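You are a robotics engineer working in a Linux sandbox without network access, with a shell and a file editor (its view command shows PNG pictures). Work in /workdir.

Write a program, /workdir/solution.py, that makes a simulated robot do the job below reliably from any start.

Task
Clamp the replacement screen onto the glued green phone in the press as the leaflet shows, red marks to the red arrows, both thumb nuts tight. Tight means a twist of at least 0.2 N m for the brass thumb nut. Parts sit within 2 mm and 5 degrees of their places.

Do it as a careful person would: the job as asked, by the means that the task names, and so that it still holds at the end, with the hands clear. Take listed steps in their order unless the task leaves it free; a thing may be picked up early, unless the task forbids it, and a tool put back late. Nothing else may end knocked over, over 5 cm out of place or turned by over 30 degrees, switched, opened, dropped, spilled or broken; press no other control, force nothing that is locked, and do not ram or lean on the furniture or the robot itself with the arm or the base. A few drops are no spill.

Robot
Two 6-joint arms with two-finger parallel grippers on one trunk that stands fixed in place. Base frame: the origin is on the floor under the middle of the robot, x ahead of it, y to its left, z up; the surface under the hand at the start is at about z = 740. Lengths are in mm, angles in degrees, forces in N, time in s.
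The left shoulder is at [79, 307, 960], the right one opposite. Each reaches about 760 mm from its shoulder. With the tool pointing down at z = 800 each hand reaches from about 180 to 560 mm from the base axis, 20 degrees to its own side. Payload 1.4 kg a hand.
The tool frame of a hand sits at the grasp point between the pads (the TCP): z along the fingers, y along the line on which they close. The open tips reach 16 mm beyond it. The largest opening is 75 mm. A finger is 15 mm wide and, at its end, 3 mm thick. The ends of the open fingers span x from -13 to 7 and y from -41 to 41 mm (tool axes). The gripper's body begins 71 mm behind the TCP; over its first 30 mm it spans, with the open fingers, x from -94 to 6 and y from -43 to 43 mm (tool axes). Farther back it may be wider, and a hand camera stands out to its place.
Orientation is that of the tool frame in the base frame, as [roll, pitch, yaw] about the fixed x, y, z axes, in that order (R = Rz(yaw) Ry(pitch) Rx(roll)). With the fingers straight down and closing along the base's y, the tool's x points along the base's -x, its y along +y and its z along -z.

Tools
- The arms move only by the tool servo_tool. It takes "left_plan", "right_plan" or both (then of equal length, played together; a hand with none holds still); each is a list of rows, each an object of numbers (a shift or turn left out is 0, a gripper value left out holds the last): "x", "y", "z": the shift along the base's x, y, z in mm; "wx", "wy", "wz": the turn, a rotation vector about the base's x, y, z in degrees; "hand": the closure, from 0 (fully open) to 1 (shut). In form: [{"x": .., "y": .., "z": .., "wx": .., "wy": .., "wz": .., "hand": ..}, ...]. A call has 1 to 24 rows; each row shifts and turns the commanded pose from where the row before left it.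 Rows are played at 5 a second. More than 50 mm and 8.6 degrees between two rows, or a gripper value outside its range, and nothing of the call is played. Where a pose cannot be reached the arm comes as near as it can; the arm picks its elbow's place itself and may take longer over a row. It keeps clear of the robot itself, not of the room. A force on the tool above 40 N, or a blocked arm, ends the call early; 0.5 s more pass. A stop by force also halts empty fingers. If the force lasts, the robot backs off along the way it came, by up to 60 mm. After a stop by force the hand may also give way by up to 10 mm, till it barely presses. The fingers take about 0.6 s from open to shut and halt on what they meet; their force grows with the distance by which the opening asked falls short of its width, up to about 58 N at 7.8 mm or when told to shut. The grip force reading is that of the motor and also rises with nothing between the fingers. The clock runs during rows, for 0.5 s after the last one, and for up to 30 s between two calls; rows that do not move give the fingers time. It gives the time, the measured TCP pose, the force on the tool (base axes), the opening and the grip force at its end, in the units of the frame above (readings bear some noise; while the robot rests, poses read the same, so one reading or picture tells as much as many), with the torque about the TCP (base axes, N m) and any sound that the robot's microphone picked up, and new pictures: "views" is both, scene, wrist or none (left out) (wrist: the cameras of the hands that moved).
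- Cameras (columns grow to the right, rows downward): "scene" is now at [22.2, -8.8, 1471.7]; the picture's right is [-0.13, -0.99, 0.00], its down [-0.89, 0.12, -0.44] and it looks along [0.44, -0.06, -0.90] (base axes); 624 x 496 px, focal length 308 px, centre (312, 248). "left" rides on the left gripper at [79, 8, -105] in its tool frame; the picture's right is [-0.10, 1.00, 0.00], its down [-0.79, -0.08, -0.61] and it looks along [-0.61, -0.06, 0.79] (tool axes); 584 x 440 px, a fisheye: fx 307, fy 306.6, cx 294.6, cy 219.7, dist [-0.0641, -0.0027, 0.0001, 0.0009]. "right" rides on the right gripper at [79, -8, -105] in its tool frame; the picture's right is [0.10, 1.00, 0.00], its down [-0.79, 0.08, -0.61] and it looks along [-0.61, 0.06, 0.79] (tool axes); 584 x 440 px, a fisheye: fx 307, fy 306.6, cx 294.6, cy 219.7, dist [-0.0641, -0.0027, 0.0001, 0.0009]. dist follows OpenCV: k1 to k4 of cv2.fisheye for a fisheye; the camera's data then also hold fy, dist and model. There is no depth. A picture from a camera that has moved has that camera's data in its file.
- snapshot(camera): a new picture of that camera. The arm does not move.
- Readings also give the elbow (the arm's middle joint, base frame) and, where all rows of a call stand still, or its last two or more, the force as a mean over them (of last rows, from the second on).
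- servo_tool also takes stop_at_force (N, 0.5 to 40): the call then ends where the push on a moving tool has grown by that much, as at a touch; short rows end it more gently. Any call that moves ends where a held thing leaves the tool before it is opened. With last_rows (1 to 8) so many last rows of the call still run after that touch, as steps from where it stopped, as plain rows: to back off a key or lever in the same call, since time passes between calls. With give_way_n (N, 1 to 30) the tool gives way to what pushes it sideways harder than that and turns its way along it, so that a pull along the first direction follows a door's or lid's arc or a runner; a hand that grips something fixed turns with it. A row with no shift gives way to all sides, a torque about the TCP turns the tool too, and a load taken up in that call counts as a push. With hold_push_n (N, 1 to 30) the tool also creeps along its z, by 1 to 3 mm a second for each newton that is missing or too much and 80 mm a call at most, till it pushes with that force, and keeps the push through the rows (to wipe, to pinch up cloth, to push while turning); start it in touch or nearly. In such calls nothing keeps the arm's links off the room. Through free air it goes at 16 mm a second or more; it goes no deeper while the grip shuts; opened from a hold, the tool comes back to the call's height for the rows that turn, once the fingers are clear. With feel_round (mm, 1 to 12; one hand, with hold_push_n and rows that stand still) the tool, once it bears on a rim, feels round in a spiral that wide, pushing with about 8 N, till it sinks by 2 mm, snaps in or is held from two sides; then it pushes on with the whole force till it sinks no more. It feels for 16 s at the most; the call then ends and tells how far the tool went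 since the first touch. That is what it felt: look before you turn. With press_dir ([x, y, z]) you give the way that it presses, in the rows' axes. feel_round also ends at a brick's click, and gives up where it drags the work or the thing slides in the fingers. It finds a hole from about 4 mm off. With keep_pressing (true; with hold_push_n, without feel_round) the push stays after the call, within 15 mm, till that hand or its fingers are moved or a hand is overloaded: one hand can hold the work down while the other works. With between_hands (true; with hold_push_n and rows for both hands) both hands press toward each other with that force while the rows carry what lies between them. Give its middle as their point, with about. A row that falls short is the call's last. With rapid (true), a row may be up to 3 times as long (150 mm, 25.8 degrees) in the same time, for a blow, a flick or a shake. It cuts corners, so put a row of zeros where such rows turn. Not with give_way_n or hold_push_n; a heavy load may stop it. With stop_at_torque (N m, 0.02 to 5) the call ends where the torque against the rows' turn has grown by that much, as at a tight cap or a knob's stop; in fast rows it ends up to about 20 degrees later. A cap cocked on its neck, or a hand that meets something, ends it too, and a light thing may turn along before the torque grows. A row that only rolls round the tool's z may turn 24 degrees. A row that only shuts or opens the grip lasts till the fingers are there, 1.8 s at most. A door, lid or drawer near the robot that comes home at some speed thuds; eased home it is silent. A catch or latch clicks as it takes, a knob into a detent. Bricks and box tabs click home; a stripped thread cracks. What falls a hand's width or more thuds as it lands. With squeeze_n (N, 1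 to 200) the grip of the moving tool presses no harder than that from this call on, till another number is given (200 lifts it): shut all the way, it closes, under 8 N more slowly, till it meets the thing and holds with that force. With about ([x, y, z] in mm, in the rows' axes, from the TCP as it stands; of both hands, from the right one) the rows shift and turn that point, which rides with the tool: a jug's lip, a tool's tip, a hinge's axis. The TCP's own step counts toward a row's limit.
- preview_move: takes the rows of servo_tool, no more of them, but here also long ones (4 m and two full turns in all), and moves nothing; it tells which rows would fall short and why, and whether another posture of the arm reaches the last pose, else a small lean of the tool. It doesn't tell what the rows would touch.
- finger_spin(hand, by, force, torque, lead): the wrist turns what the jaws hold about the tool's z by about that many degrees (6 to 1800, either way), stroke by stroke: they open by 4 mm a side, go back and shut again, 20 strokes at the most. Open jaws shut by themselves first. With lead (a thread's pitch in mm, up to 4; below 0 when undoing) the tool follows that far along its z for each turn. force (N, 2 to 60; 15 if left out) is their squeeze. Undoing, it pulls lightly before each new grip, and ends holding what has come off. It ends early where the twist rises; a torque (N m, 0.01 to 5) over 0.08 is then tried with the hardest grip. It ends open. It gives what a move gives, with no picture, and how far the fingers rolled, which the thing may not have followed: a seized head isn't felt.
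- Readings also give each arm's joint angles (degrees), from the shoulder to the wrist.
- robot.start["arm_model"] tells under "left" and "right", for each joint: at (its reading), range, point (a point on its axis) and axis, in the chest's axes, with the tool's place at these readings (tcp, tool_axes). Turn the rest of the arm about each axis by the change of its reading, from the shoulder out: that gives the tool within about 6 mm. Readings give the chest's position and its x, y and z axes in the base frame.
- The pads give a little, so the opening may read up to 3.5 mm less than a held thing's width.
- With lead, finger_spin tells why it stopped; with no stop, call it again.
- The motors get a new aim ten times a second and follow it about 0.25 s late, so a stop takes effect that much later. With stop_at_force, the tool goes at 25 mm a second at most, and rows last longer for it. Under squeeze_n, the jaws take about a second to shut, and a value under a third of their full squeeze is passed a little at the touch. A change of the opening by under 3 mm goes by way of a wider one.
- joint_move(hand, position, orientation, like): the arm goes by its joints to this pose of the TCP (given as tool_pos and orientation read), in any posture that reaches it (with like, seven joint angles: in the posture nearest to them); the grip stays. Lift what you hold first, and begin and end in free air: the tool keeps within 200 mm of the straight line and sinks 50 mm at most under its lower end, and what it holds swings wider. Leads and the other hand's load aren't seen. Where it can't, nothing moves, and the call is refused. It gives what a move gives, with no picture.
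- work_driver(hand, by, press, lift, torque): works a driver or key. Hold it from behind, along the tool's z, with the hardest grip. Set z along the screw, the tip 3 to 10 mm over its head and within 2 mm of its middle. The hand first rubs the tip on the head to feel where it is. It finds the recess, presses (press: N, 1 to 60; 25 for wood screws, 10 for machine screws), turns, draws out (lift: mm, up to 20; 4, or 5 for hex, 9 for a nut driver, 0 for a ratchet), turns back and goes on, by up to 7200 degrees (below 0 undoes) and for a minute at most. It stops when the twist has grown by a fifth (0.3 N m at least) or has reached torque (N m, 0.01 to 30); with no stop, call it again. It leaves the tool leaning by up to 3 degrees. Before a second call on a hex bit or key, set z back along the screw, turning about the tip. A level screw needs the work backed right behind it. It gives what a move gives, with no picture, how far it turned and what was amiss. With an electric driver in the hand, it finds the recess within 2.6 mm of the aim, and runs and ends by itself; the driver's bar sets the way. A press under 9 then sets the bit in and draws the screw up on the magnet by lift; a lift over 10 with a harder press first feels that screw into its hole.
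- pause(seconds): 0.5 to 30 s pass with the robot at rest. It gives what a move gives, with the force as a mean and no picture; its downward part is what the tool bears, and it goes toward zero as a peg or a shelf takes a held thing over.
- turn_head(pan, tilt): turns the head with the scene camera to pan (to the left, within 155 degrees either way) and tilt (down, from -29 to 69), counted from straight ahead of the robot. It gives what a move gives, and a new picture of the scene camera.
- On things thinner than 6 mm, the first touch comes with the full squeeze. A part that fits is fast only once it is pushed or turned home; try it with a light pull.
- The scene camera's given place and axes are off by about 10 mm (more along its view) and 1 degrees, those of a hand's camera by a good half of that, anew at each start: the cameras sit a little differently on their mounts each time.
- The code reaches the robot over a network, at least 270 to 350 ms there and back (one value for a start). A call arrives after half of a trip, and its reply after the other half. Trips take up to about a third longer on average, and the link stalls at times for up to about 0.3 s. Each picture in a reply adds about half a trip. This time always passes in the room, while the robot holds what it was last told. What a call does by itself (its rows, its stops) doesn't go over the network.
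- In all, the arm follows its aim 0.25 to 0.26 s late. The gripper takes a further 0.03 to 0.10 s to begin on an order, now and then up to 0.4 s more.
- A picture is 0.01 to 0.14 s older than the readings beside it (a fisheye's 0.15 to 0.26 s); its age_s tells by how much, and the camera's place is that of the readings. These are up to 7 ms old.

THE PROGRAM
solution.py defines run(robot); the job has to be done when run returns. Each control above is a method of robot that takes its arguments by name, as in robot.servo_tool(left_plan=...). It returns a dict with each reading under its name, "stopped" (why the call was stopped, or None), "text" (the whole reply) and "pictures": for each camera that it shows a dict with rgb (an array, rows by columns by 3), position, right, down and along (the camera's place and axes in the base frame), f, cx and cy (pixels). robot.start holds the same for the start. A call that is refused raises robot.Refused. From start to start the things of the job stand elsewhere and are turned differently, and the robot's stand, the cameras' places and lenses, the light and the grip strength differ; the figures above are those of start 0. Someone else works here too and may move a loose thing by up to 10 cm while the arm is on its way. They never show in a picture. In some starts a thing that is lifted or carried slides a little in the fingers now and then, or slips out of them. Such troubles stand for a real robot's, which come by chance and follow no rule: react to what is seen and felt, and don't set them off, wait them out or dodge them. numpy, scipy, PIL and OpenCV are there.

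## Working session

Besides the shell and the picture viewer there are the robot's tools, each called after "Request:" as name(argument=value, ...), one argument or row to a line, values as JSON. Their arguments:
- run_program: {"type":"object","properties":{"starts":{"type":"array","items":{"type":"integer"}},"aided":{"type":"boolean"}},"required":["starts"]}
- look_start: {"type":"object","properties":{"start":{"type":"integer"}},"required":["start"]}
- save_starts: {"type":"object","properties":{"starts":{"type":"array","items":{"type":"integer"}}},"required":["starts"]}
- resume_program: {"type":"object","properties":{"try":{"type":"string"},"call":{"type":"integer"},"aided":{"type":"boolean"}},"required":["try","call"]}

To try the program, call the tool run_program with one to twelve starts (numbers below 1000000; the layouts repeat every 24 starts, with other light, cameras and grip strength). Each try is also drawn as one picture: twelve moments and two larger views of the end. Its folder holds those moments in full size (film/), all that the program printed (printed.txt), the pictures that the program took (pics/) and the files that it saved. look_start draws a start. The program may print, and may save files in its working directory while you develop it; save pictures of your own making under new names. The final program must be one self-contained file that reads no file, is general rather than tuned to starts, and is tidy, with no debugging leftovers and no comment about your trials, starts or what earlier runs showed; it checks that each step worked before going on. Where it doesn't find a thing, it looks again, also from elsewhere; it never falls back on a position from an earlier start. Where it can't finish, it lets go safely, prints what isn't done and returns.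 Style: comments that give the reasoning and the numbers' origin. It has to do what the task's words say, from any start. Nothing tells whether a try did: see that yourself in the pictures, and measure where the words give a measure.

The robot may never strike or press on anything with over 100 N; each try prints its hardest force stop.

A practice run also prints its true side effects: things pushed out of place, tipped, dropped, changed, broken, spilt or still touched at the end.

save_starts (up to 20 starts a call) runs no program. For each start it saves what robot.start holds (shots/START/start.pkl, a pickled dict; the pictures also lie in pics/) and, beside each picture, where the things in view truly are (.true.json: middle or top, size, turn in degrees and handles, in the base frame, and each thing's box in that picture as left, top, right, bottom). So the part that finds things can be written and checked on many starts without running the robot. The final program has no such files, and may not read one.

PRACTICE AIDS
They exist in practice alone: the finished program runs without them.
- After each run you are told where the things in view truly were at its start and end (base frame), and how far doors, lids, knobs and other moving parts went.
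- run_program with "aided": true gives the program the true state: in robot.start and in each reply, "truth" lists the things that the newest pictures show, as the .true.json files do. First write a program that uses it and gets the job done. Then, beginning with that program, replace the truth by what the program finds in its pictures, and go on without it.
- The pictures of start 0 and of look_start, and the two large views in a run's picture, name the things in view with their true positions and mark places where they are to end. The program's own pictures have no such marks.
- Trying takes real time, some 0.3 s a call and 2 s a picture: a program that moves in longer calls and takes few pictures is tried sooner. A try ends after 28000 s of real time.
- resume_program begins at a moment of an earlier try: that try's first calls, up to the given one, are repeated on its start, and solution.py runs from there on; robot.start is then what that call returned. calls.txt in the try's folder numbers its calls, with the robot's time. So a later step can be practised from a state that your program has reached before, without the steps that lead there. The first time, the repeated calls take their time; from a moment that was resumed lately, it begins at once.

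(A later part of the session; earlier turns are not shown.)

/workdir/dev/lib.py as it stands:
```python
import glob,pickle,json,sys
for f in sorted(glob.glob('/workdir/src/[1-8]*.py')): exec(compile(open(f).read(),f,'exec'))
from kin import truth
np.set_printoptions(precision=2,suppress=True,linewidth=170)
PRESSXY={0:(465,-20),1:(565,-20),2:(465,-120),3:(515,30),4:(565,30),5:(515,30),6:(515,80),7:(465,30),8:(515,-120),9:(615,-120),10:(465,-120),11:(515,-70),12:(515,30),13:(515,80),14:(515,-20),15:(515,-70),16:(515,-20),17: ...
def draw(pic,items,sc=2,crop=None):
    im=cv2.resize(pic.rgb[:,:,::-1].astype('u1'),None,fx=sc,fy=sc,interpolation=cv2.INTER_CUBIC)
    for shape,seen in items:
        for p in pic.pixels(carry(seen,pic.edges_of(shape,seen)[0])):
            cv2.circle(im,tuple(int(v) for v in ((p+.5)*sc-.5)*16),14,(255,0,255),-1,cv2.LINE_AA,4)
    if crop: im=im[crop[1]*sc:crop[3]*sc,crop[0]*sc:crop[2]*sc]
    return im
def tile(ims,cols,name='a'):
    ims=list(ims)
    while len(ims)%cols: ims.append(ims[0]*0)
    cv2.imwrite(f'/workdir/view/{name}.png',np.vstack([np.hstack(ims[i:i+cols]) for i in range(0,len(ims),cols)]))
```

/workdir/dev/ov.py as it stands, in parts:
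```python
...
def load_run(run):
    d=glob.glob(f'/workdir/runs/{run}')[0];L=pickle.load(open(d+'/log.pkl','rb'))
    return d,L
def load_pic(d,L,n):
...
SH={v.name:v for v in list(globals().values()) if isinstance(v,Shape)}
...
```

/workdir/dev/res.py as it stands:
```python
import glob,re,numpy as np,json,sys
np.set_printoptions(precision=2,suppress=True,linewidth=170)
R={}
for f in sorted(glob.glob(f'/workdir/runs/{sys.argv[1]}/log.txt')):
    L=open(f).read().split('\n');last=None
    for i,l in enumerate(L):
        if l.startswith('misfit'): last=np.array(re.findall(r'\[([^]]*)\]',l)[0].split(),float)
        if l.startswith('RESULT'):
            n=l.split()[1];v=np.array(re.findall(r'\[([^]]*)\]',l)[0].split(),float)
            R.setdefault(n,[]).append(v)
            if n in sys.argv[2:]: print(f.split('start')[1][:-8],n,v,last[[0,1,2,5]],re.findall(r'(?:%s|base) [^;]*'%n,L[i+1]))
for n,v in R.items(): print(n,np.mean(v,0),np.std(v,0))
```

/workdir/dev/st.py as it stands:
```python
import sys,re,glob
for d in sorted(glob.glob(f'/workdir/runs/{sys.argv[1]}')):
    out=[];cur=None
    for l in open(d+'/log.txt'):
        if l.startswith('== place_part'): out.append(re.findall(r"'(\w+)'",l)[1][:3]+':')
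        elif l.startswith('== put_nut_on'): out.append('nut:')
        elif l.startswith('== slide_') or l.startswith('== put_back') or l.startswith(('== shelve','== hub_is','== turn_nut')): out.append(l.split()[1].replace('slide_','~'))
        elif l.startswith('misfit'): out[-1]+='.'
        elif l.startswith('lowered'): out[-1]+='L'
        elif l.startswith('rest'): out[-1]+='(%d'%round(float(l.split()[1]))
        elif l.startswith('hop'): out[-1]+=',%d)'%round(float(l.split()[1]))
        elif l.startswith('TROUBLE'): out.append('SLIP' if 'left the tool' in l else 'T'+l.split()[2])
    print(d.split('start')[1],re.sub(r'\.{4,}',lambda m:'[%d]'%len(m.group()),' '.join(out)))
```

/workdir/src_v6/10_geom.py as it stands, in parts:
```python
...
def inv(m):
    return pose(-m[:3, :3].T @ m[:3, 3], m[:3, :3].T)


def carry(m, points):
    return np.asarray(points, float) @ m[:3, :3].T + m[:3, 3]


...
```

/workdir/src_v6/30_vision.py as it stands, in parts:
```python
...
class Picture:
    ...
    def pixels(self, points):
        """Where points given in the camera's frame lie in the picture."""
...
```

Request:
run_program(
  starts=[9,18,19,20,21,22,23,48,52,53,54,55],
  aided=true,
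)

```text
start 9: the program ran to its end; ended at 1161 s after 555 calls; force stops 0; side effects: none; picture: runs/046_start9/film.png
truly, at the start (base frame, mm): glued green phone middle [501.0, 179.0, 757.0], turned -68.0 degrees; replacement screen middle [590.0, 214.0, 754.0], turned -68.0 degrees; yellow rubber pad middle [570.0, -375.0, 756.0], turned -97.0 degrees; blue pressure plate middle [657.0, -385.0, 757.0], turned -97.0 degrees; brass thumb nut middle [459.0, -157.0, 747.0], turned 43.0 degrees; brass thumb nut middle [529.0, -462.0, 753.0], turned -40.0 degrees; grey screen board middle [544.0, 196.0, 746.0], turned -68.0 degrees; black press board middle [574.0, -376.0, 747.0], turned -97.0 degrees
truly, at the end (base frame, mm): glued green phone middle [599.0, -106.0, 758.0], turned -91.0 degrees; replacement screen middle [599.0, -106.0, 760.0], turned -91.0 degrees; yellow rubber pad middle [599.0, -105.0, 764.0], turned -91.0 degrees; blue pressure plate middle [599.0, -106.0, 771.0], turned -91.0 degrees; brass thumb nut middle [598.0, -184.0, 783.0], turned 5.0 degrees; brass thumb nut middle [600.0, -28.0, 783.0], turned -23.0 degrees; black press board middle [564.0, -374.0, 747.0], turned -95.0 degrees; grey screen board middle [545.0, 196.0, 746.0], turned -68.0 degrees
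ok
['the fingers shut to 0 mm, not on the screen', 'the press is not where it was expected'] ['The screen is clamped onto the phone and both nuts are tight.\n', 'END 1160.7 calls 555\n']

start 18: the program ran to its end; ended at 987 s after 478 calls; force stops 0; side effects: none; picture: runs/046_start18/film.png
truly, at the start (base frame, mm): glued green phone middle [478.0, 251.0, 757.0], turned -58.0 degrees; replacement screen middle [559.0, 303.0, 754.0], turned -58.0 degrees; yellow rubber pad middle [526.0, -327.0, 756.0], turned -113.0 degrees; blue pressure plate middle [606.0, -362.0, 757.0], turned -113.0 degrees; brass thumb nut middle [424.0, -95.0, 747.0], turned 79.0 degrees; brass thumb nut middle [459.0, -404.0, 753.0], turned 148.0 degrees; screen press base middle [515.0, -20.0, 765.0], turned -90.0 degrees; grey screen board middle [517.0, 276.0, 746.0], turned -58.0 degrees; black press board middle [529.0, -329.0, 747.0], turned -113.0 degrees
truly, at the end (base frame, mm): glued green phone middle [498.0, -17.0, 758.0], turned -90.0 degrees; replacement screen middle [498.0, -17.0, 760.0], turned -90.0 degrees; yellow rubber pad middle [499.0, -16.0, 764.0], turned -90.0 degrees; blue pressure plate middle [498.0, -17.0, 771.0], turned -90.0 degrees; brass thumb nut middle [498.0, -95.0, 783.0], turned 21.0 degrees; brass thumb nut middle [499.0, 61.0, 783.0], turned 156.0 degrees; black press board middle [520.0, -323.0, 747.0], turned -115.0 degrees; grey screen board middle [517.0, 276.0, 746.0], turned -58.0 degrees
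ok
[] ['The screen is clamped onto the phone and both nuts are tight.\n', 'END 986.8 calls 478\n']

start 19: the program ran to its end; ended at 1072 s after 484 calls; force stops 0; side effects: none; picture: runs/046_start19/film.png
truly, at the start (base frame, mm): glued green phone middle [407.0, 257.0, 757.0], turned -69.0 degrees; replacement screen middle [497.0, 291.0, 754.0], turned -69.0 degrees; yellow rubber pad middle [447.0, -283.0, 756.0], turned -87.0 degrees; blue pressure plate middle [535.0, -279.0, 757.0], turned -87.0 degrees; brass thumb nut middle [441.0, -123.0, 747.0], turned 120.0 degrees; brass thumb nut middle [565.0, -103.0, 747.0], turned 38.0 degrees; screen press base middle [515.0, 30.0, 765.0], turned -90.0 degrees; grey screen board middle [450.0, 274.0, 746.0], turned -69.0 degrees; black press board middle [451.0, -283.0, 747.0], turned -87.0 degrees
truly, at the end (base frame, mm): glued green phone middle [501.0, 19.0, 758.0], turned -92.0 degrees; replacement screen middle [501.0, 19.0, 760.0], turned -92.0 degrees; yellow rubber pad middle [501.0, 21.0, 764.0], turned -92.0 degrees; blue pressure plate middle [500.0, 18.0, 771.0], turned -92.0 degrees; brass thumb nut middle [497.0, -59.0, 783.0], turned 74.0 degrees; brass thumb nut middle [504.0, 97.0, 783.0], turned 10.0 degrees; grey screen board middle [450.0, 274.0, 746.0], turned -69.0 degrees; black press board middle [451.0, -283.0, 747.0], turned -87.0 degrees
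ok
[] ['The screen is clamped onto the phone and both nuts are tight.\n', 'END 1071.1 calls 484\n']

start 20: the program ran to its end; ended at 881 s after 399 calls; force stops 0; side effects: none; picture: runs/046_start20/film.png
truly, at the start (base frame, mm): glued green phone middle [414.0, 343.0, 757.0], turned -71.0 degrees; replacement screen middle [505.0, 375.0, 754.0], turned -71.0 degrees; yellow rubber pad middle [501.0, -291.0, 756.0], turned -90.0 degrees; blue pressure plate middle [589.0, -292.0, 757.0], turned -90.0 degrees; brass thumb nut middle [388.0, -66.0, 747.0], turned -107.0 degrees; brass thumb nut middle [618.0, -117.0, 747.0], turned 145.0 degrees; screen press base middle [515.0, 30.0, 765.0], turned -90.0 degrees; grey screen board middle [457.0, 359.0, 746.0], turned -71.0 degrees; black press board middle [505.0, -291.0, 747.0], turned -90.0 degrees
truly, at the end (base frame, mm): glued green phone middle [498.0, 24.0, 758.0], turned -88.0 degrees; replacement screen middle [498.0, 25.0, 760.0], turned -88.0 degrees; yellow rubber pad middle [499.0, 26.0, 764.0], turned -88.0 degrees; blue pressure plate middle [498.0, 25.0, 771.0], turned -88.0 degrees; brass thumb nut middle [500.0, -54.0, 783.0], turned -158.0 degrees; brass thumb nut middle [495.0, 102.0, 783.0], turned 124.0 degrees; grey screen board middle [457.0, 359.0, 746.0], turned -71.0 degrees; black press board middle [505.0, -291.0, 747.0], turned -90.0 degrees
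ok
[] ['The screen is clamped onto the phone and both nuts are tight.\n', 'END 880.1 calls 399\n']

start 21: the program ran to its end; ended at 892 s after 444 calls; force stops 0; side effects: none; picture: runs/046_start21/film.png
truly, at the start (base frame, mm): glued green phone middle [424.0, 230.0, 757.0], turned -77.0 degrees; replacement screen middle [518.0, 251.0, 754.0], turned -77.0 degrees; yellow rubber pad middle [473.0, -413.0, 756.0], turned -90.0 degrees; blue pressure plate middle [561.0, -414.0, 757.0], turned -90.0 degrees; brass thumb nut middle [424.0, -309.0, 753.0], turned -21.0 degrees; brass thumb nut middle [584.0, -259.0, 747.0], turned -77.0 degrees; grey screen board middle [469.0, 240.0, 746.0], turned -77.0 degrees; black press board middle [477.0, -413.0, 747.0], turned -90.0 degrees
truly, at the end (base frame, mm): glued green phone middle [503.0, -54.0, 758.0], turned -92.0 degrees; replacement screen middle [503.0, -54.0, 760.0], turned -92.0 degrees; yellow rubber pad middle [502.0, -53.0, 764.0], turned -92.0 degrees; blue pressure plate middle [502.0, -53.0, 771.0], turned -92.0 degrees; brass thumb nut middle [500.0, -132.0, 783.0], turned -45.0 degrees; brass thumb nut middle [505.0, 24.0, 783.0], turned -86.0 degrees; black press board middle [477.0, -413.0, 747.0], turned -90.0 degrees; grey screen board middle [469.0, 240.0, 746.0], turned -77.0 degrees
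ok
[] ['The screen is clamped onto the phone and both nuts are tight.\n', 'END 891.8 calls 444\n']

start 22: the program ran to its end; ended at 1272 s after 560 calls; force stops 0; side effects: none; picture: runs/046_start22/film.png
truly, at the start (base frame, mm): glued green phone middle [508.0, 224.0, 757.0], turned -54.0 degrees; replacement screen middle [586.0, 280.0, 754.0], turned -54.0 degrees; yellow rubber pad middle [481.0, -397.0, 756.0], turned -76.0 degrees; blue pressure plate middle [566.0, -375.0, 757.0], turned -76.0 degrees; brass thumb nut middle [351.0, -155.0, 747.0], turned 156.0 degrees; brass thumb nut middle [380.0, -214.0, 747.0], turned 150.0 degrees; black press board middle [485.0, -396.0, 747.0], turned -76.0 degrees; grey screen board middle [546.0, 251.0, 746.0], turned -54.0 degrees; screen press base middle [515.0, -70.0, 765.0], turned -90.0 degrees
truly, at the end (base frame, mm): glued green phone middle [494.0, -61.0, 758.0], turned -90.0 degrees; replacement screen middle [494.0, -61.0, 760.0], turned -90.0 degrees; yellow rubber pad middle [494.0, -60.0, 764.0], turned -90.0 degrees; blue pressure plate middle [494.0, -62.0, 771.0], turned -90.0 degrees; brass thumb nut middle [494.0, -139.0, 783.0], turned 101.0 degrees; brass thumb nut middle [494.0, 17.0, 783.0], turned 126.0 degrees; black press board middle [485.0, -396.0, 747.0], turned -76.0 degrees; grey screen board middle [546.0, 251.0, 746.0], turned -54.0 degrees
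ok
['the fingers do not get round the screen', 'a move ended early (stopped in row 19 (left hand): the held thing left the tool; the commanded pose is now the measured one)', 'the screen is not where it was expected', 'the screen is not where it was expected', 'the press is not where it was expected'] ['The screen is clamped onto the phone and both nuts are tight.\n', 'END 1271.7 calls 560\n']

start 23: the program ran to its end; ended at 934 s after 448 calls; force stops 0; side effects: none; picture: runs/046_start23/film.png
truly, at the start (base frame, mm): glued green phone middle [482.0, 300.0, 757.0], turned -77.0 degrees; replacement screen middle [575.0, 322.0, 754.0], turned -77.0 degrees; yellow rubber pad middle [534.0, -311.0, 756.0], turned -97.0 degrees; blue pressure plate middle [622.0, -322.0, 757.0], turned -97.0 degrees; brass thumb nut middle [376.0, 46.0, 747.0], turned 161.0 degrees; brass thumb nut middle [401.0, -122.0, 747.0], turned 78.0 degrees; black press board middle [538.0, -312.0, 747.0], turned -97.0 degrees; screen press base middle [565.0, 30.0, 765.0], turned -90.0 degrees; grey screen board middle [527.0, 311.0, 746.0], turned -77.0 degrees
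truly, at the end (base frame, mm): glued green phone middle [547.0, 24.0, 758.0], turned -92.0 degrees; replacement screen middle [547.0, 24.0, 760.0], turned -92.0 degrees; yellow rubber pad middle [548.0, 24.0, 764.0], turned -92.0 degrees; blue pressure plate middle [547.0, 23.0, 771.0], turned -92.0 degrees; brass thumb nut middle [550.0, 102.0, 783.0], turned 123.0 degrees; brass thumb nut middle [545.0, -54.0, 783.0], turned 28.0 degrees; black press board middle [528.0, -306.0, 747.0], turned -97.0 degrees; grey screen board middle [527.0, 311.0, 746.0], turned -77.0 degrees
ok
[] ['The screen is clamped onto the phone and both nuts are tight.\n', 'END 933.2 calls 448\n']

start 48: the program ran to its end; ended at 833 s after 384 calls; force stops 0; side effects: none; picture: runs/046_start48/film.png
truly, at the start (base frame, mm): glued green phone middle [439.0, 298.0, 757.0], turned -120.0 degrees; replacement screen middle [522.0, 250.0, 754.0], turned -120.0 degrees; yellow rubber pad middle [415.0, -297.0, 756.0], turned -68.0 degrees; blue pressure plate middle [496.0, -263.0, 757.0], turned -68.0 degrees; brass thumb nut middle [411.0, -393.0, 753.0], turned 101.0 degrees; brass thumb nut middle [365.0, -57.0, 747.0], turned -20.0 degrees; black press board middle [418.0, -295.0, 747.0], turned -68.0 degrees; screen press base middle [465.0, -20.0, 765.0], turned -90.0 degrees; grey screen board middle [479.0, 275.0, 746.0], turned -120.0 degrees
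truly, at the end (base frame, mm): glued green phone middle [449.0, -4.0, 758.0], turned -87.0 degrees; replacement screen middle [450.0, -4.0, 760.0], turned -87.0 degrees; yellow rubber pad middle [449.0, -4.0, 764.0], turned -87.0 degrees; blue pressure plate middle [449.0, -4.0, 771.0], turned -87.0 degrees; brass thumb nut middle [445.0, 74.0, 783.0], turned 108.0 degrees; brass thumb nut middle [453.0, -82.0, 783.0], turned -74.0 degrees; black press board middle [418.0, -295.0, 747.0], turned -68.0 degrees; grey screen board middle [479.0, 275.0, 746.0], turned -120.0 degrees
ok
['the nut is not where it was expected'] ['The screen is clamped onto the phone and both nuts are tight.\n', 'END 832.2 calls 384\n']

start 52: the program ran to its end; ended at 1421 s after 683 calls; force stops 0; side effects: none; picture: runs/046_start52/film.png
truly, at the start (base frame, mm): glued green phone middle [446.0, 310.0, 757.0], turned -75.0 degrees; replacement screen middle [539.0, 335.0, 754.0], turned -75.0 degrees; yellow rubber pad middle [489.0, -268.0, 756.0], turned -82.0 degrees; blue pressure plate middle [577.0, -255.0, 757.0], turned -82.0 degrees; brass thumb nut middle [387.0, -101.0, 747.0], turned -45.0 degrees; brass thumb nut middle [445.0, 79.0, 747.0], turned -19.0 degrees; grey screen board middle [490.0, 322.0, 746.0], turned -75.0 degrees; black press board middle [493.0, -267.0, 747.0], turned -82.0 degrees
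truly, at the end (base frame, mm): glued green phone middle [542.0, 24.0, 758.0], turned -89.0 degrees; replacement screen middle [542.0, 24.0, 760.0], turned -89.0 degrees; yellow rubber pad middle [542.0, 23.0, 764.0], turned -89.0 degrees; blue pressure plate middle [542.0, 24.0, 771.0], turned -89.0 degrees; brass thumb nut middle [543.0, -54.0, 783.0], turned -96.0 degrees; brass thumb nut middle [541.0, 102.0, 783.0], turned -83.0 degrees; grey screen board middle [490.0, 322.0, 746.0], turned -75.0 degrees; black press board middle [492.0, -269.0, 747.0], turned -81.0 degrees
ok
['a nut would not go onto its stud'] ['The screen is clamped onto the phone and both nuts are tight.\n', 'END 1420.3 calls 683\n']

start 53: the program ran to its end; ended at 1287 s after 581 calls; force stops 0; side effects: none; picture: runs/046_start53/film.png
truly, at the start (base frame, mm): glued green phone middle [493.0, 303.0, 757.0], turned -121.0 degrees; replacement screen middle [575.0, 253.0, 754.0], turned -121.0 degrees; yellow rubber pad middle [536.0, -227.0, 756.0], turned -84.0 degrees; blue pressure plate middle [624.0, -219.0, 757.0], turned -84.0 degrees; brass thumb nut middle [364.0, -331.0, 747.0], turned -52.0 degrees; brass thumb nut middle [367.0, -156.0, 747.0], turned 17.0 degrees; screen press base middle [515.0, 30.0, 765.0], turned -90.0 degrees; grey screen board middle [533.0, 279.0, 746.0], turned -121.0 degrees
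truly, at the end (base frame, mm): glued green phone middle [500.0, 25.0, 758.0], turned -89.0 degrees; replacement screen middle [500.0, 24.0, 760.0], turned -89.0 degrees; yellow rubber pad middle [500.0, 25.0, 764.0], turned -88.0 degrees; blue pressure plate middle [500.0, 24.0, 771.0], turned -89.0 degrees; brass thumb nut middle [502.0, -54.0, 783.0], turned -65.0 degrees; brass thumb nut middle [498.0, 102.0, 783.0], turned -13.0 degrees; grey screen board middle [533.0, 279.0, 746.0], turned -121.0 degrees; black press board middle [531.0, -224.0, 747.0], turned -84.0 degrees
ok
['a move ended early (stopped in row 15 (left hand): the held thing left the tool; the commanded pose is now the measured one)', 'the fingers do not get round the phone', 'a move ended early (stopped in row 5 (left hand): the held thing left the tool; the commanded pose is now the measured one)', 'a move ended early (stopped in row 11 (left hand): the held thing left the tool; the commanded pose is now the measured one)', 'a move ended early (stopped in row 13 (right hand): the held thing left the tool; the commanded pose is now the measured one)'] ['The screen is clamped onto the phone and both nuts are tight.\n', 'END 1286.7 calls 581\n']

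start 54: the program ran to its end; ended at 570 s after 252 calls; force stops 0; side effects: none; picture: runs/046_start54/film.png
truly, at the start (base frame, mm): glued green phone middle [376.0, 351.0, 757.0], turned -86.0 degrees; replacement screen middle [472.0, 357.0, 754.0], turned -86.0 degrees; yellow rubber pad middle [549.0, -232.0, 756.0], turned -87.0 degrees; blue pressure plate middle [636.0, -227.0, 757.0], turned -87.0 degrees; brass thumb nut middle [616.0, 117.0, 747.0], turned -88.0 degrees; brass thumb nut middle [399.0, 80.0, 747.0], turned 22.0 degrees; grey screen board middle [422.0, 354.0, 746.0], turned -86.0 degrees; screen press base middle [515.0, 80.0, 765.0], turned -90.0 degrees; black press board middle [553.0, -232.0, 747.0], turned -87.0 degrees
truly, at the end (base frame, mm): glued green phone middle [462.0, 27.0, 758.0], turned -91.0 degrees; replacement screen middle [462.0, 27.0, 760.0], turned -91.0 degrees; yellow rubber pad middle [463.0, 30.0, 765.0], turned -92.0 degrees; blue pressure plate middle [636.0, -227.0, 757.0], turned -87.0 degrees; brass thumb nut middle [616.0, 117.0, 747.0], turned -88.0 degrees; brass thumb nut middle [471.0, -287.0, 755.0], turned -115.0 degrees; grey screen board middle [422.0, 354.0, 746.0], turned -86.0 degrees; black press board middle [553.0, -232.0, 747.0], turned -87.0 degrees
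ok
['the pad has not settled in its place', 'the pad has not settled in its place', 'the pad has not settled in its place', 'a move ended early (stopped in row 13 (right hand): the held thing left the tool; the commanded pose is now the measured one)', 'the pad has not settled in its place'] ['Not done: the pad is not in the press; the plate is not in the press; the left stud has no nut; the right stud has no nut; the nuts are not tight.\n', 'END 569.5 calls 252\n']

start 55: the program ran to its end; ended at 854 s after 397 calls; force stops 0; side effects: none; picture: runs/046_start55/film.png
truly, at the start (base frame, mm): glued green phone middle [398.0, 274.0, 757.0], turned -83.0 degrees; replacement screen middle [493.0, 285.0, 754.0], turned -83.0 degrees; yellow rubber pad middle [377.0, -193.0, 756.0], turned -89.0 degrees; blue pressure plate middle [465.0, -192.0, 757.0], turned -89.0 degrees; brass thumb nut middle [319.0, 104.0, 747.0], turned -78.0 degrees; brass thumb nut middle [545.0, -358.0, 747.0], turned 98.0 degrees; grey screen board middle [443.0, 279.0, 746.0], turned -83.0 degrees; screen press base middle [465.0, 30.0, 765.0], turned -90.0 degrees; black press board middle [381.0, -193.0, 747.0], turned -89.0 degrees
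truly, at the end (base frame, mm): glued green phone middle [436.0, 37.0, 758.0], turned -89.0 degrees; yellow rubber pad middle [435.0, 38.0, 764.0], turned -89.0 degrees; blue pressure plate middle [436.0, 37.0, 771.0], turned -89.0 degrees; brass thumb nut middle [437.0, -41.0, 783.0], turned -154.0 degrees; brass thumb nut middle [435.0, 115.0, 783.0], turned 111.0 degrees; grey screen board middle [443.0, 279.0, 746.0], turned -83.0 degrees; black press board middle [381.0, -193.0, 747.0], turned -89.0 degrees
ok
[] ['The screen is clamped onto the phone and both nuts are tight.\n', 'END 853.2 calls 397\n']
```

```bash
cd /workdir; python dev/st.py '046*'; python dev/res.py '046*' pad screen | cut -c1-170
```

```text
18 shelve_nut ~press pho:[15]L scr:[8] pad:[10] ~board pla:[5]L nut:(-1,0)(9,9) nut:(-3,5)(10,10) ~board ~press
19 shelve_nut ~press pho:[7]L[6]L[6]L[6]L..L[4]L..L scr:[6] pad:.. pla:...L nut:(8,8) nut:(0,6)(1,8) ~press
20 ~press pho:[7]L...L scr:[9] pad:[4] pla:[5]L nut:(2,8) nut:(0,7)(8,8) ~press
21 ~press pho:[15]L[16]L scr:[10] pad:[8] pla:...L[4]L nut:(10,10) nut:(10,10) ~press
22 ~press pho:[5]L T71 scr: SLIP put_back T100 put_back T108 put_back scr:[25] pad:.. pla: T242 pla:...L nut:(10,10) nut:(-1,5)(0,1)(-3,8) ~press
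23 ~press pho:...L[12]L scr:... pad:... ~board pla:..L[8]L nut:(11,11) nut:(11,11) ~board ~press
48 ~press pho:[10]L[10]L scr:[5] pad:[4] pla:..L nut:(11,11) nut: T182 nut:(-2,8)
52 shelve_nut ~press pho:[5]L[8]L[6]L[7]L scr:.. pad:[10] pla:[6]L[9]L nut:(10,10) nut:(-2,4)(0,5)(1,1)(-1,5)(1,5)(0,4)(0,5)(-1,5)(0,5)(0,6)(0,5)(0,6) T414 nut: hub_is_up(7,7) ~press
53 ~press pho: SLIP T65 put_back pho:[8] SLIP put_back SLIP put_back pho:[4]L scr:[9] pad:... shelve_nut shelve_nut ~board pla: SLIP pla:[5]L nut:(-1,9) nut:(-2,8) ~board ~press
54 shelve_nut ~press pho:...L scr:[5] pad:.. T108 put_back pad:... T151 put_back pad:[5] T201 put_back SLIP pad:.. T250
55 ~press pho:[5]L scr:[8] pad:[7] pla:[17]L nut:(3,9) nut:(8,8)
9 shelve_nut ~press pho:[11]L put_back T122 scr:[7] pad:[5] ~board pla:..L[6]L nut:(0,0)(0,0)(9,9) nut:(0,8) ~board ~press T516 ~press
18 screen [-0.25  0.32 -0.03  0.01 -0.04  0.32] [ 0.08 -0.27  7.04 -0.26] ['screen 461,-9,760 -89 t0', 'base 461,-9,765 -89 t0']
18 pad [-0.58  0.41  0.58 -0.04 -0.15  0.01] [ 0.01  0.5   4.76 -0.01] ['pad 462,-8,765 -89 t0', 'base 461,-9,765 -89 t0']
19 screen [-0.33  0.69 -0.02  0.01 -0.03  0.18] [ 0.4  -0.46  8.27 -0.23] ['screen 461,-3,760 -93 t0', 'base 461,-3,765 -93 t0']
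19 pad [-1.76 -0.24  0.65 -0.09  0.03 -0.15] [ 0.73 -0.24  5.21 -0.14] ['pad 461,-1,765 -93 t0', 'base 461,-3,765 -93 t0']
20 screen [-0.61  0.38 -0.02  0.01 -0.04  0.62] [ 0.35 -0.22  7.55 -0.36] ['screen 470,16,760 -90 t0', 'base 470,16,765 -90 t0']
20 pad [-1.17  1.28  0.57 -0.05 -0.03  0.19] [ 0.56 -0.19  6.23  0.27] ['pad 471,17,765 -90 t0', 'base 470,16,765 -90 t0']
21 screen [-0.44  0.88 -0.02  0.   -0.04  0.45] [-0.34 -0.54  6.85  0.13] ['screen 462,-22,760 -89 t0', 'base 461,-22,765 -89 t0']
21 pad [-0.12 -0.55  0.52 -0.19  0.09  0.01] [0.   0.01 4.16 0.03] ['pad 460,-22,765 -89 t0', 'base 461,-22,765 -89 t0']
22 screen [-0.2   0.34 -0.02  0.   -0.04  0.19] [-0.    0.05  9.22 -0.18] ['screen 445,-43,760 -89 t0', 'base 445,-43,765 -89 t0']
22 pad [-0.39 -0.6   0.84  0.14  0.13 -0.22] [-0.62 -0.22  2.95 -0.11] ['pad 444,-42,765 -89 t0', 'base 445,-43,765 -89 t0']
22 pad [-0.51 -0.56  0.61  0.08  0.2  -0.21] [-0.62 -0.22  2.95 -0.11] ['pad 444,-42,765 -89 t0', 'base 445,-43,765 -89 t0']
22 pad [-0.45 -0.64  0.69  0.13  0.18 -0.2 ] [-0.62 -0.22  2.95 -0.11] ['pad 444,-42,765 -89 t0', 'base 445,-43,765 -89 t0']
23 screen [-0.4   0.44 -0.03  0.   -0.05  0.24] [ 0.29  0.28  6.29 -0.22] ['screen 464,9,760 -91 t0', 'base 464,9,765 -91 t0']
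23 pad [-0.39  0.06  0.49 -0.14  0.18 -0.29] [-0.26  0.15  3.11 -0.22] ['pad 464,9,765 -91 t0', 'base 464,9,765 -91 t0']
48 screen [-0.83  0.45 -0.01 -0.   -0.02  0.48] [ 0.72 -0.07  6.41 -0.08] ['screen 450,-4,760 -87 t0', 'base 449,-4,765 -87 t0']
48 pad [ 0.13 -0.77  0.73  0.27 -0.01 -0.23] [ 0.19 -0.34  4.17 -0.09] ['pad 449,-4,765 -87 t0', 'base 449,-4,765 -87 t0']
52 screen [-0.92  0.71 -0.02  0.01 -0.03  0.39] [ 0.16 -0.25  7.98 -0.2 ] ['screen 468,13,760 -89 t0', 'base 468,13,765 -89 t0']
52 pad [ 0.3  -0.29  0.57 -0.05  0.06  0.06] [ 0.65 -0.25  5.23  0.19] ['pad 468,13,765 -89 t0', 'base 468,13,765 -89 t0']
53 screen [-0.44  0.57 -0.04  0.   -0.07  0.33] [ 0.22 -0.32  7.57 -0.11] ['screen 468,9,760 -90 t0', 'base 468,9,765 -90 t0']
53 pad [-0.52 -0.09  0.53  0.21  0.1   0.19] [-0.17  0.09  4.26  0.3 ] ['pad 468,10,765 -89 t0', 'base 468,9,765 -90 t0']
53 pad [-0.49 -0.01  0.61  0.09  0.1   0.16] [-0.17  0.09  4.26  0.3 ] ['pad 468,10,765 -89 t0', 'base 468,9,765 -90 t0']
53 pad [-0.54  0.07  0.67 -0.06 -0.02  0.24] [-0.17  0.09  4.26  0.3 ] ['pad 468,10,765 -89 t0', 'base 468,9,765 -90 t0']
54 screen [-0.69  0.72 -0.03  0.01 -0.06  0.43] [ 0.02 -0.42  7.35  0.  ] ['screen 462,27,760 -92 t0', 'base 462,26,765 -92 t0']
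54 pad [-2.3  -0.11  0.54 -0.03  0.12 -0.15] [-0.46  0.15  5.47 -0.08] ['pad 462,29,765 -92 t0', 'base 462,26,765 -92 t0']
54 pad [-2.21 -0.11  0.52 -0.18  0.21 -0.12] [-0.46  0.15  5.47 -0.08] ['pad 462,29,765 -92 t0', 'base 462,26,765 -92 t0']
54 screen [-0.83  0.42 -0.02  0.01 -0.04  0.45] [-0.46  0.15  5.47 -0.08] ['screen 462,27,760 -91 t0', 'base 462,26,765 -92 t0']
54 pad [-2.66 -0.28  0.6  -0.16  0.15  0.03] [-0.36 -0.28  2.75  0.12] ['pad 461,29,765 -92 t0', 'base 462,26,765 -92 t0']
54 pad [-2.72 -0.32  0.42  0.06  0.2   0.06] [-0.36 -0.28  2.75  0.12] ['pad 461,29,765 -92 t0', 'base 462,26,765 -92 t0']
54 screen [-0.74  0.23 -0.03  0.01 -0.05  0.51] [-0.36 -0.28  2.75  0.12] ['screen 461,27,760 -91 t0', 'base 462,26,765 -92 t0']
54 pad [-2.94 -0.02  0.52 -0.24 -0.02  0.14] [-0.42  0.05  2.71  0.18] ['pad 462,29,765 -91 t0', 'base 462,26,765 -92 t0']
54 pad [-2.69 -0.05  0.49 -0.    0.21  0.16] [-0.42  0.05  2.71  0.18] ['pad 462,29,765 -91 t0', 'base 462,26,765 -92 t0']
54 pad [-3.15  1.16  0.69 -0.02  0.1   0.1 ] [0.23 0.15 5.67 0.13] ['pad 463,30,765 -92 t0', 'base 462,26,765 -92 t0']
55 screen [-0.18  0.77 -0.02  0.01 -0.03  0.52] [ 0.29 -0.46  7.18 -0.12] ['screen 436,37,760 -89 t0', 'base 436,37,765 -89 t0']
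55 pad [-0.64 -0.44  0.81 -0.09 -0.2   0.11] [ 0.17 -0.4   6.06 -0.09] ['pad 436,38,765 -89 t0', 'base 436,37,765 -89 t0']
9 screen [-0.12  0.88 -0.02  0.   -0.04  0.27] [-0.1  -0.49  5.54  0.17] ['screen 438,-46,760 -89 t0', 'base 438,-45,765 -89 t0']
9 pad [-0.91  0.02  0.6   0.06 -0.03 -0.05] [-0.33 -0.27  8.34  0.  ] ['pad 438,-45,765 -89 t0', 'base 438,-45,765 -89 t0']
9 pad [-0.76  0.    0.7   0.1   0.1  -0.14] [-0.33 -0.27  8.34  0.  ] ['pad 438,-45,765 -89 t0', 'base 438,-45,765 -89 t0']
phone [ 0.09 -0.11  0.72  0.1  -0.34  0.17] [0.6  0.46 0.73 0.33 0.48 0.55]
screen [-0.5   0.56 -0.02  0.01 -0.04  0.38] [0.26 0.21 0.01 0.   0.01 0.13]
pad [-1.19 -0.09  0.61 -0.01  0.07 -0.01] [1.06 0.49 0.1  0.13 0.11 0.16]
plate [ 0.74 -0.53  0.87  0.25  0.2  -0.12] [0.46 0.16 0.28 0.34 0.18 0.15]
```

```bash
cd /workdir && for s in 54 19 20 18 21 23; do grep -B1 -A5 "TRUTH place_part" runs/046_start$s/log.txt | grep -B2 -A4 "inspect \['right', 'pad" | grep "misfit\|TRUTH\|== insp" | sed 's/phone.*pad/pad/; s/plate.*base/base/; s/\] \[.*/]/; s/; [gb][rl].*//' | tr '\n' ' ' | sed 's/misfit/\n&/g'; done; echo; python dev/ov.py 046_start54 2 1 - 1 106
```

```text
misfit [-0.46  0.15  5.47  0.37 -0.39 -0.08]   TRUTH place_part pad 462,29,769 -92 t1; base 462,26,765 -92 t0 == inspect ['right', 'pad'] call 106 t 223.0   TRUTH inspect pad 462,29,765 -92 t0; base 462,26,765 -92 t0 
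misfit [-0.36 -0.28  2.75  0.62 -0.46  0.12]   TRUTH place_part pad 461,29,766 -92 t1; base 462,26,765 -92 t0 == inspect ['right', 'pad'] call 149 t 328.5   TRUTH inspect pad 461,29,765 -92 t0; base 462,26,765 -92 t0 
misfit [-0.42  0.05  2.71  0.54 -0.68  0.18]   TRUTH place_part pad 462,29,766 -91 t2; base 462,26,765 -92 t0 == inspect ['right', 'pad'] call 199 t 444.8   TRUTH inspect pad 462,29,765 -91 t0; base 462,26,765 -92 t0 
misfit [0.23 0.15 5.67 0.32 0.6  0.13]   TRUTH place_part pad 462,29,769 -92 t0; base 462,26,765 -92 t0 == inspect ['right', 'pad'] call 248 t 560.1   TRUTH inspect pad 463,30,765 -92 t0; base 462,26,765 -92 t0 
misfit [ 0.73 -0.24  5.21 -0.08  0.06 -0.14]   TRUTH place_part pad 461,-1,769 -93 t1; base 461,-3,765 -93 t0 == inspect ['right', 'pad'] call 180 t 319.9   TRUTH inspect pad 461,-1,765 -93 t0; base 461,-3,765 -93 t0 
misfit [ 0.56 -0.19  6.23 -0.01 -0.19  0.27]   TRUTH place_part pad 470,16,770 -90 t0; base 470,16,765 -90 t0 == inspect ['right', 'pad'] call 119 t 209.0   TRUTH inspect pad 471,17,765 -90 t0; base 470,16,765 -90 t0 
misfit [ 0.01  0.5   4.76 -0.56  0.17 -0.01]   TRUTH place_part pad 462,-8,769 -89 t0; base 461,-9,765 -89 t0 == inspect ['right', 'pad'] call 151 t 247.9   TRUTH inspect pad 462,-8,765 -89 t0; base 461,-9,765 -89 t0 
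misfit [ 0.    0.01  4.16 -0.24 -0.01  0.03]   TRUTH place_part pad 461,-21,768 -89 t0; base 461,-22,765 -89 t0 == inspect ['right', 'pad'] call 173 t 259.6   TRUTH inspect pad 460,-22,765 -89 t0; base 461,-22,765 -89 t0 
misfit [-0.26  0.15  3.11  0.19 -0.54 -0.22]   TRUTH place_part pad 464,9,767 -91 t1; base 464,9,765 -91 t0 == inspect ['right', 'pad'] call 126 t 223.8   TRUTH inspect pad 464,9,765 -91 t0; base 464,9,765 -91 t0 
```

View /workdir/view/a.png

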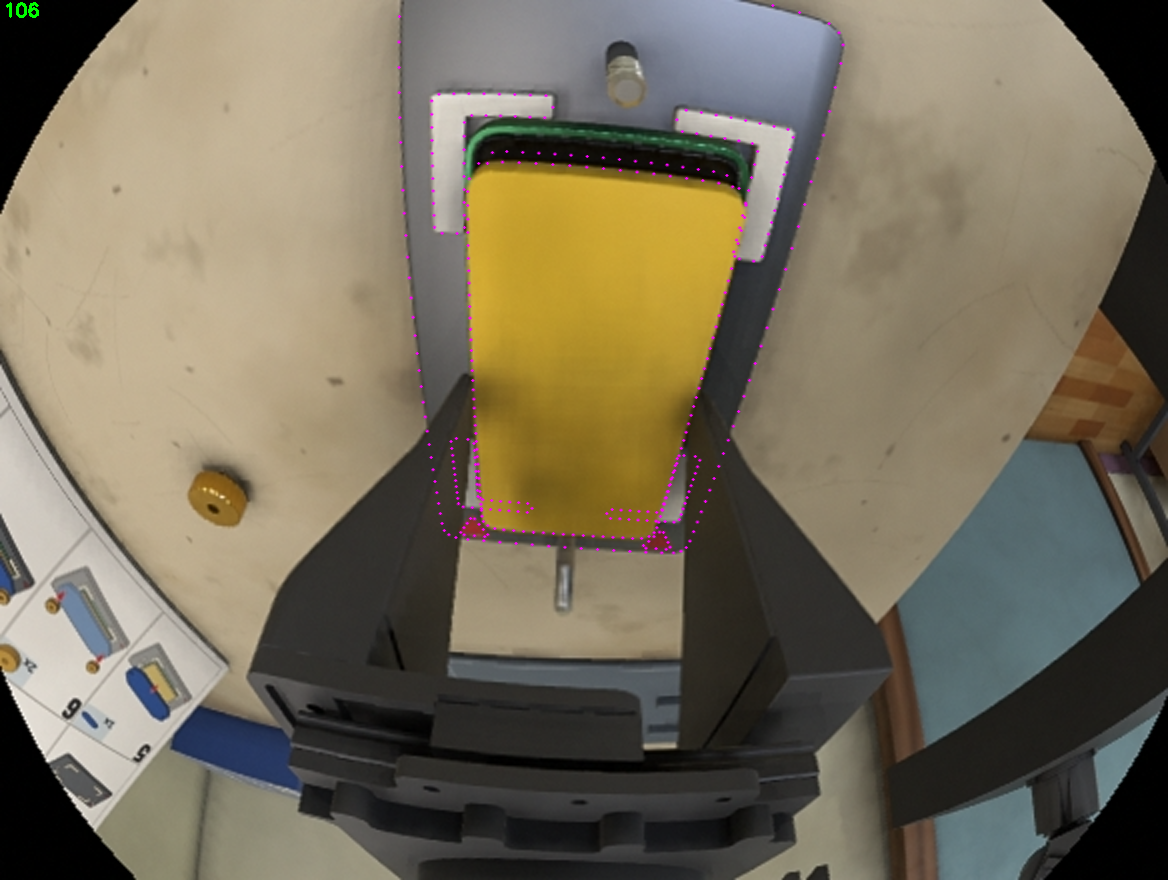

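```bash
cd /workdir && cat > dev/a37.py <<'E'
import sys;sys.path.insert(0,'/workdir/dev')
from ov import *
ims=[]
for a in sys.argv[2:]:
    run,n=a.split(':');n=int(n);d,L=load_run('046_start'+run);p=load_pic(d,L,n)
    e=[e for e in L if e['n']==n and e['shape']==sys.argv[1]][-1];sh=SH[e['shape']]
    eye=inv(e['seen'])[:3,3];print(a,eye)
    c=p.pixels(carry(e['seen'],(np.sign(eye[0])*sh.length/2,15,0))).astype(int)
    crop=[c[0]-50,c[1]-20,c[0]+50,c[1]+20]
    for o in (0,1):
        ims.append(np.ascontiguousarray(draw(p,[(sh,e['seen'])]*o,5,crop)))
tile(ims,2)
E
python dev/a37.py pad 54:106 54:108 19:180 20:119 23:126
```

```text
54:106 [100.06   6.51 106.64]
54:108 [101.14   6.13 157.83]
19:180 [104.4   13.   111.23]
20:119 [ 95.75   7.45 101.72]
23:126 [ 99.53  11.07 106.33]
```

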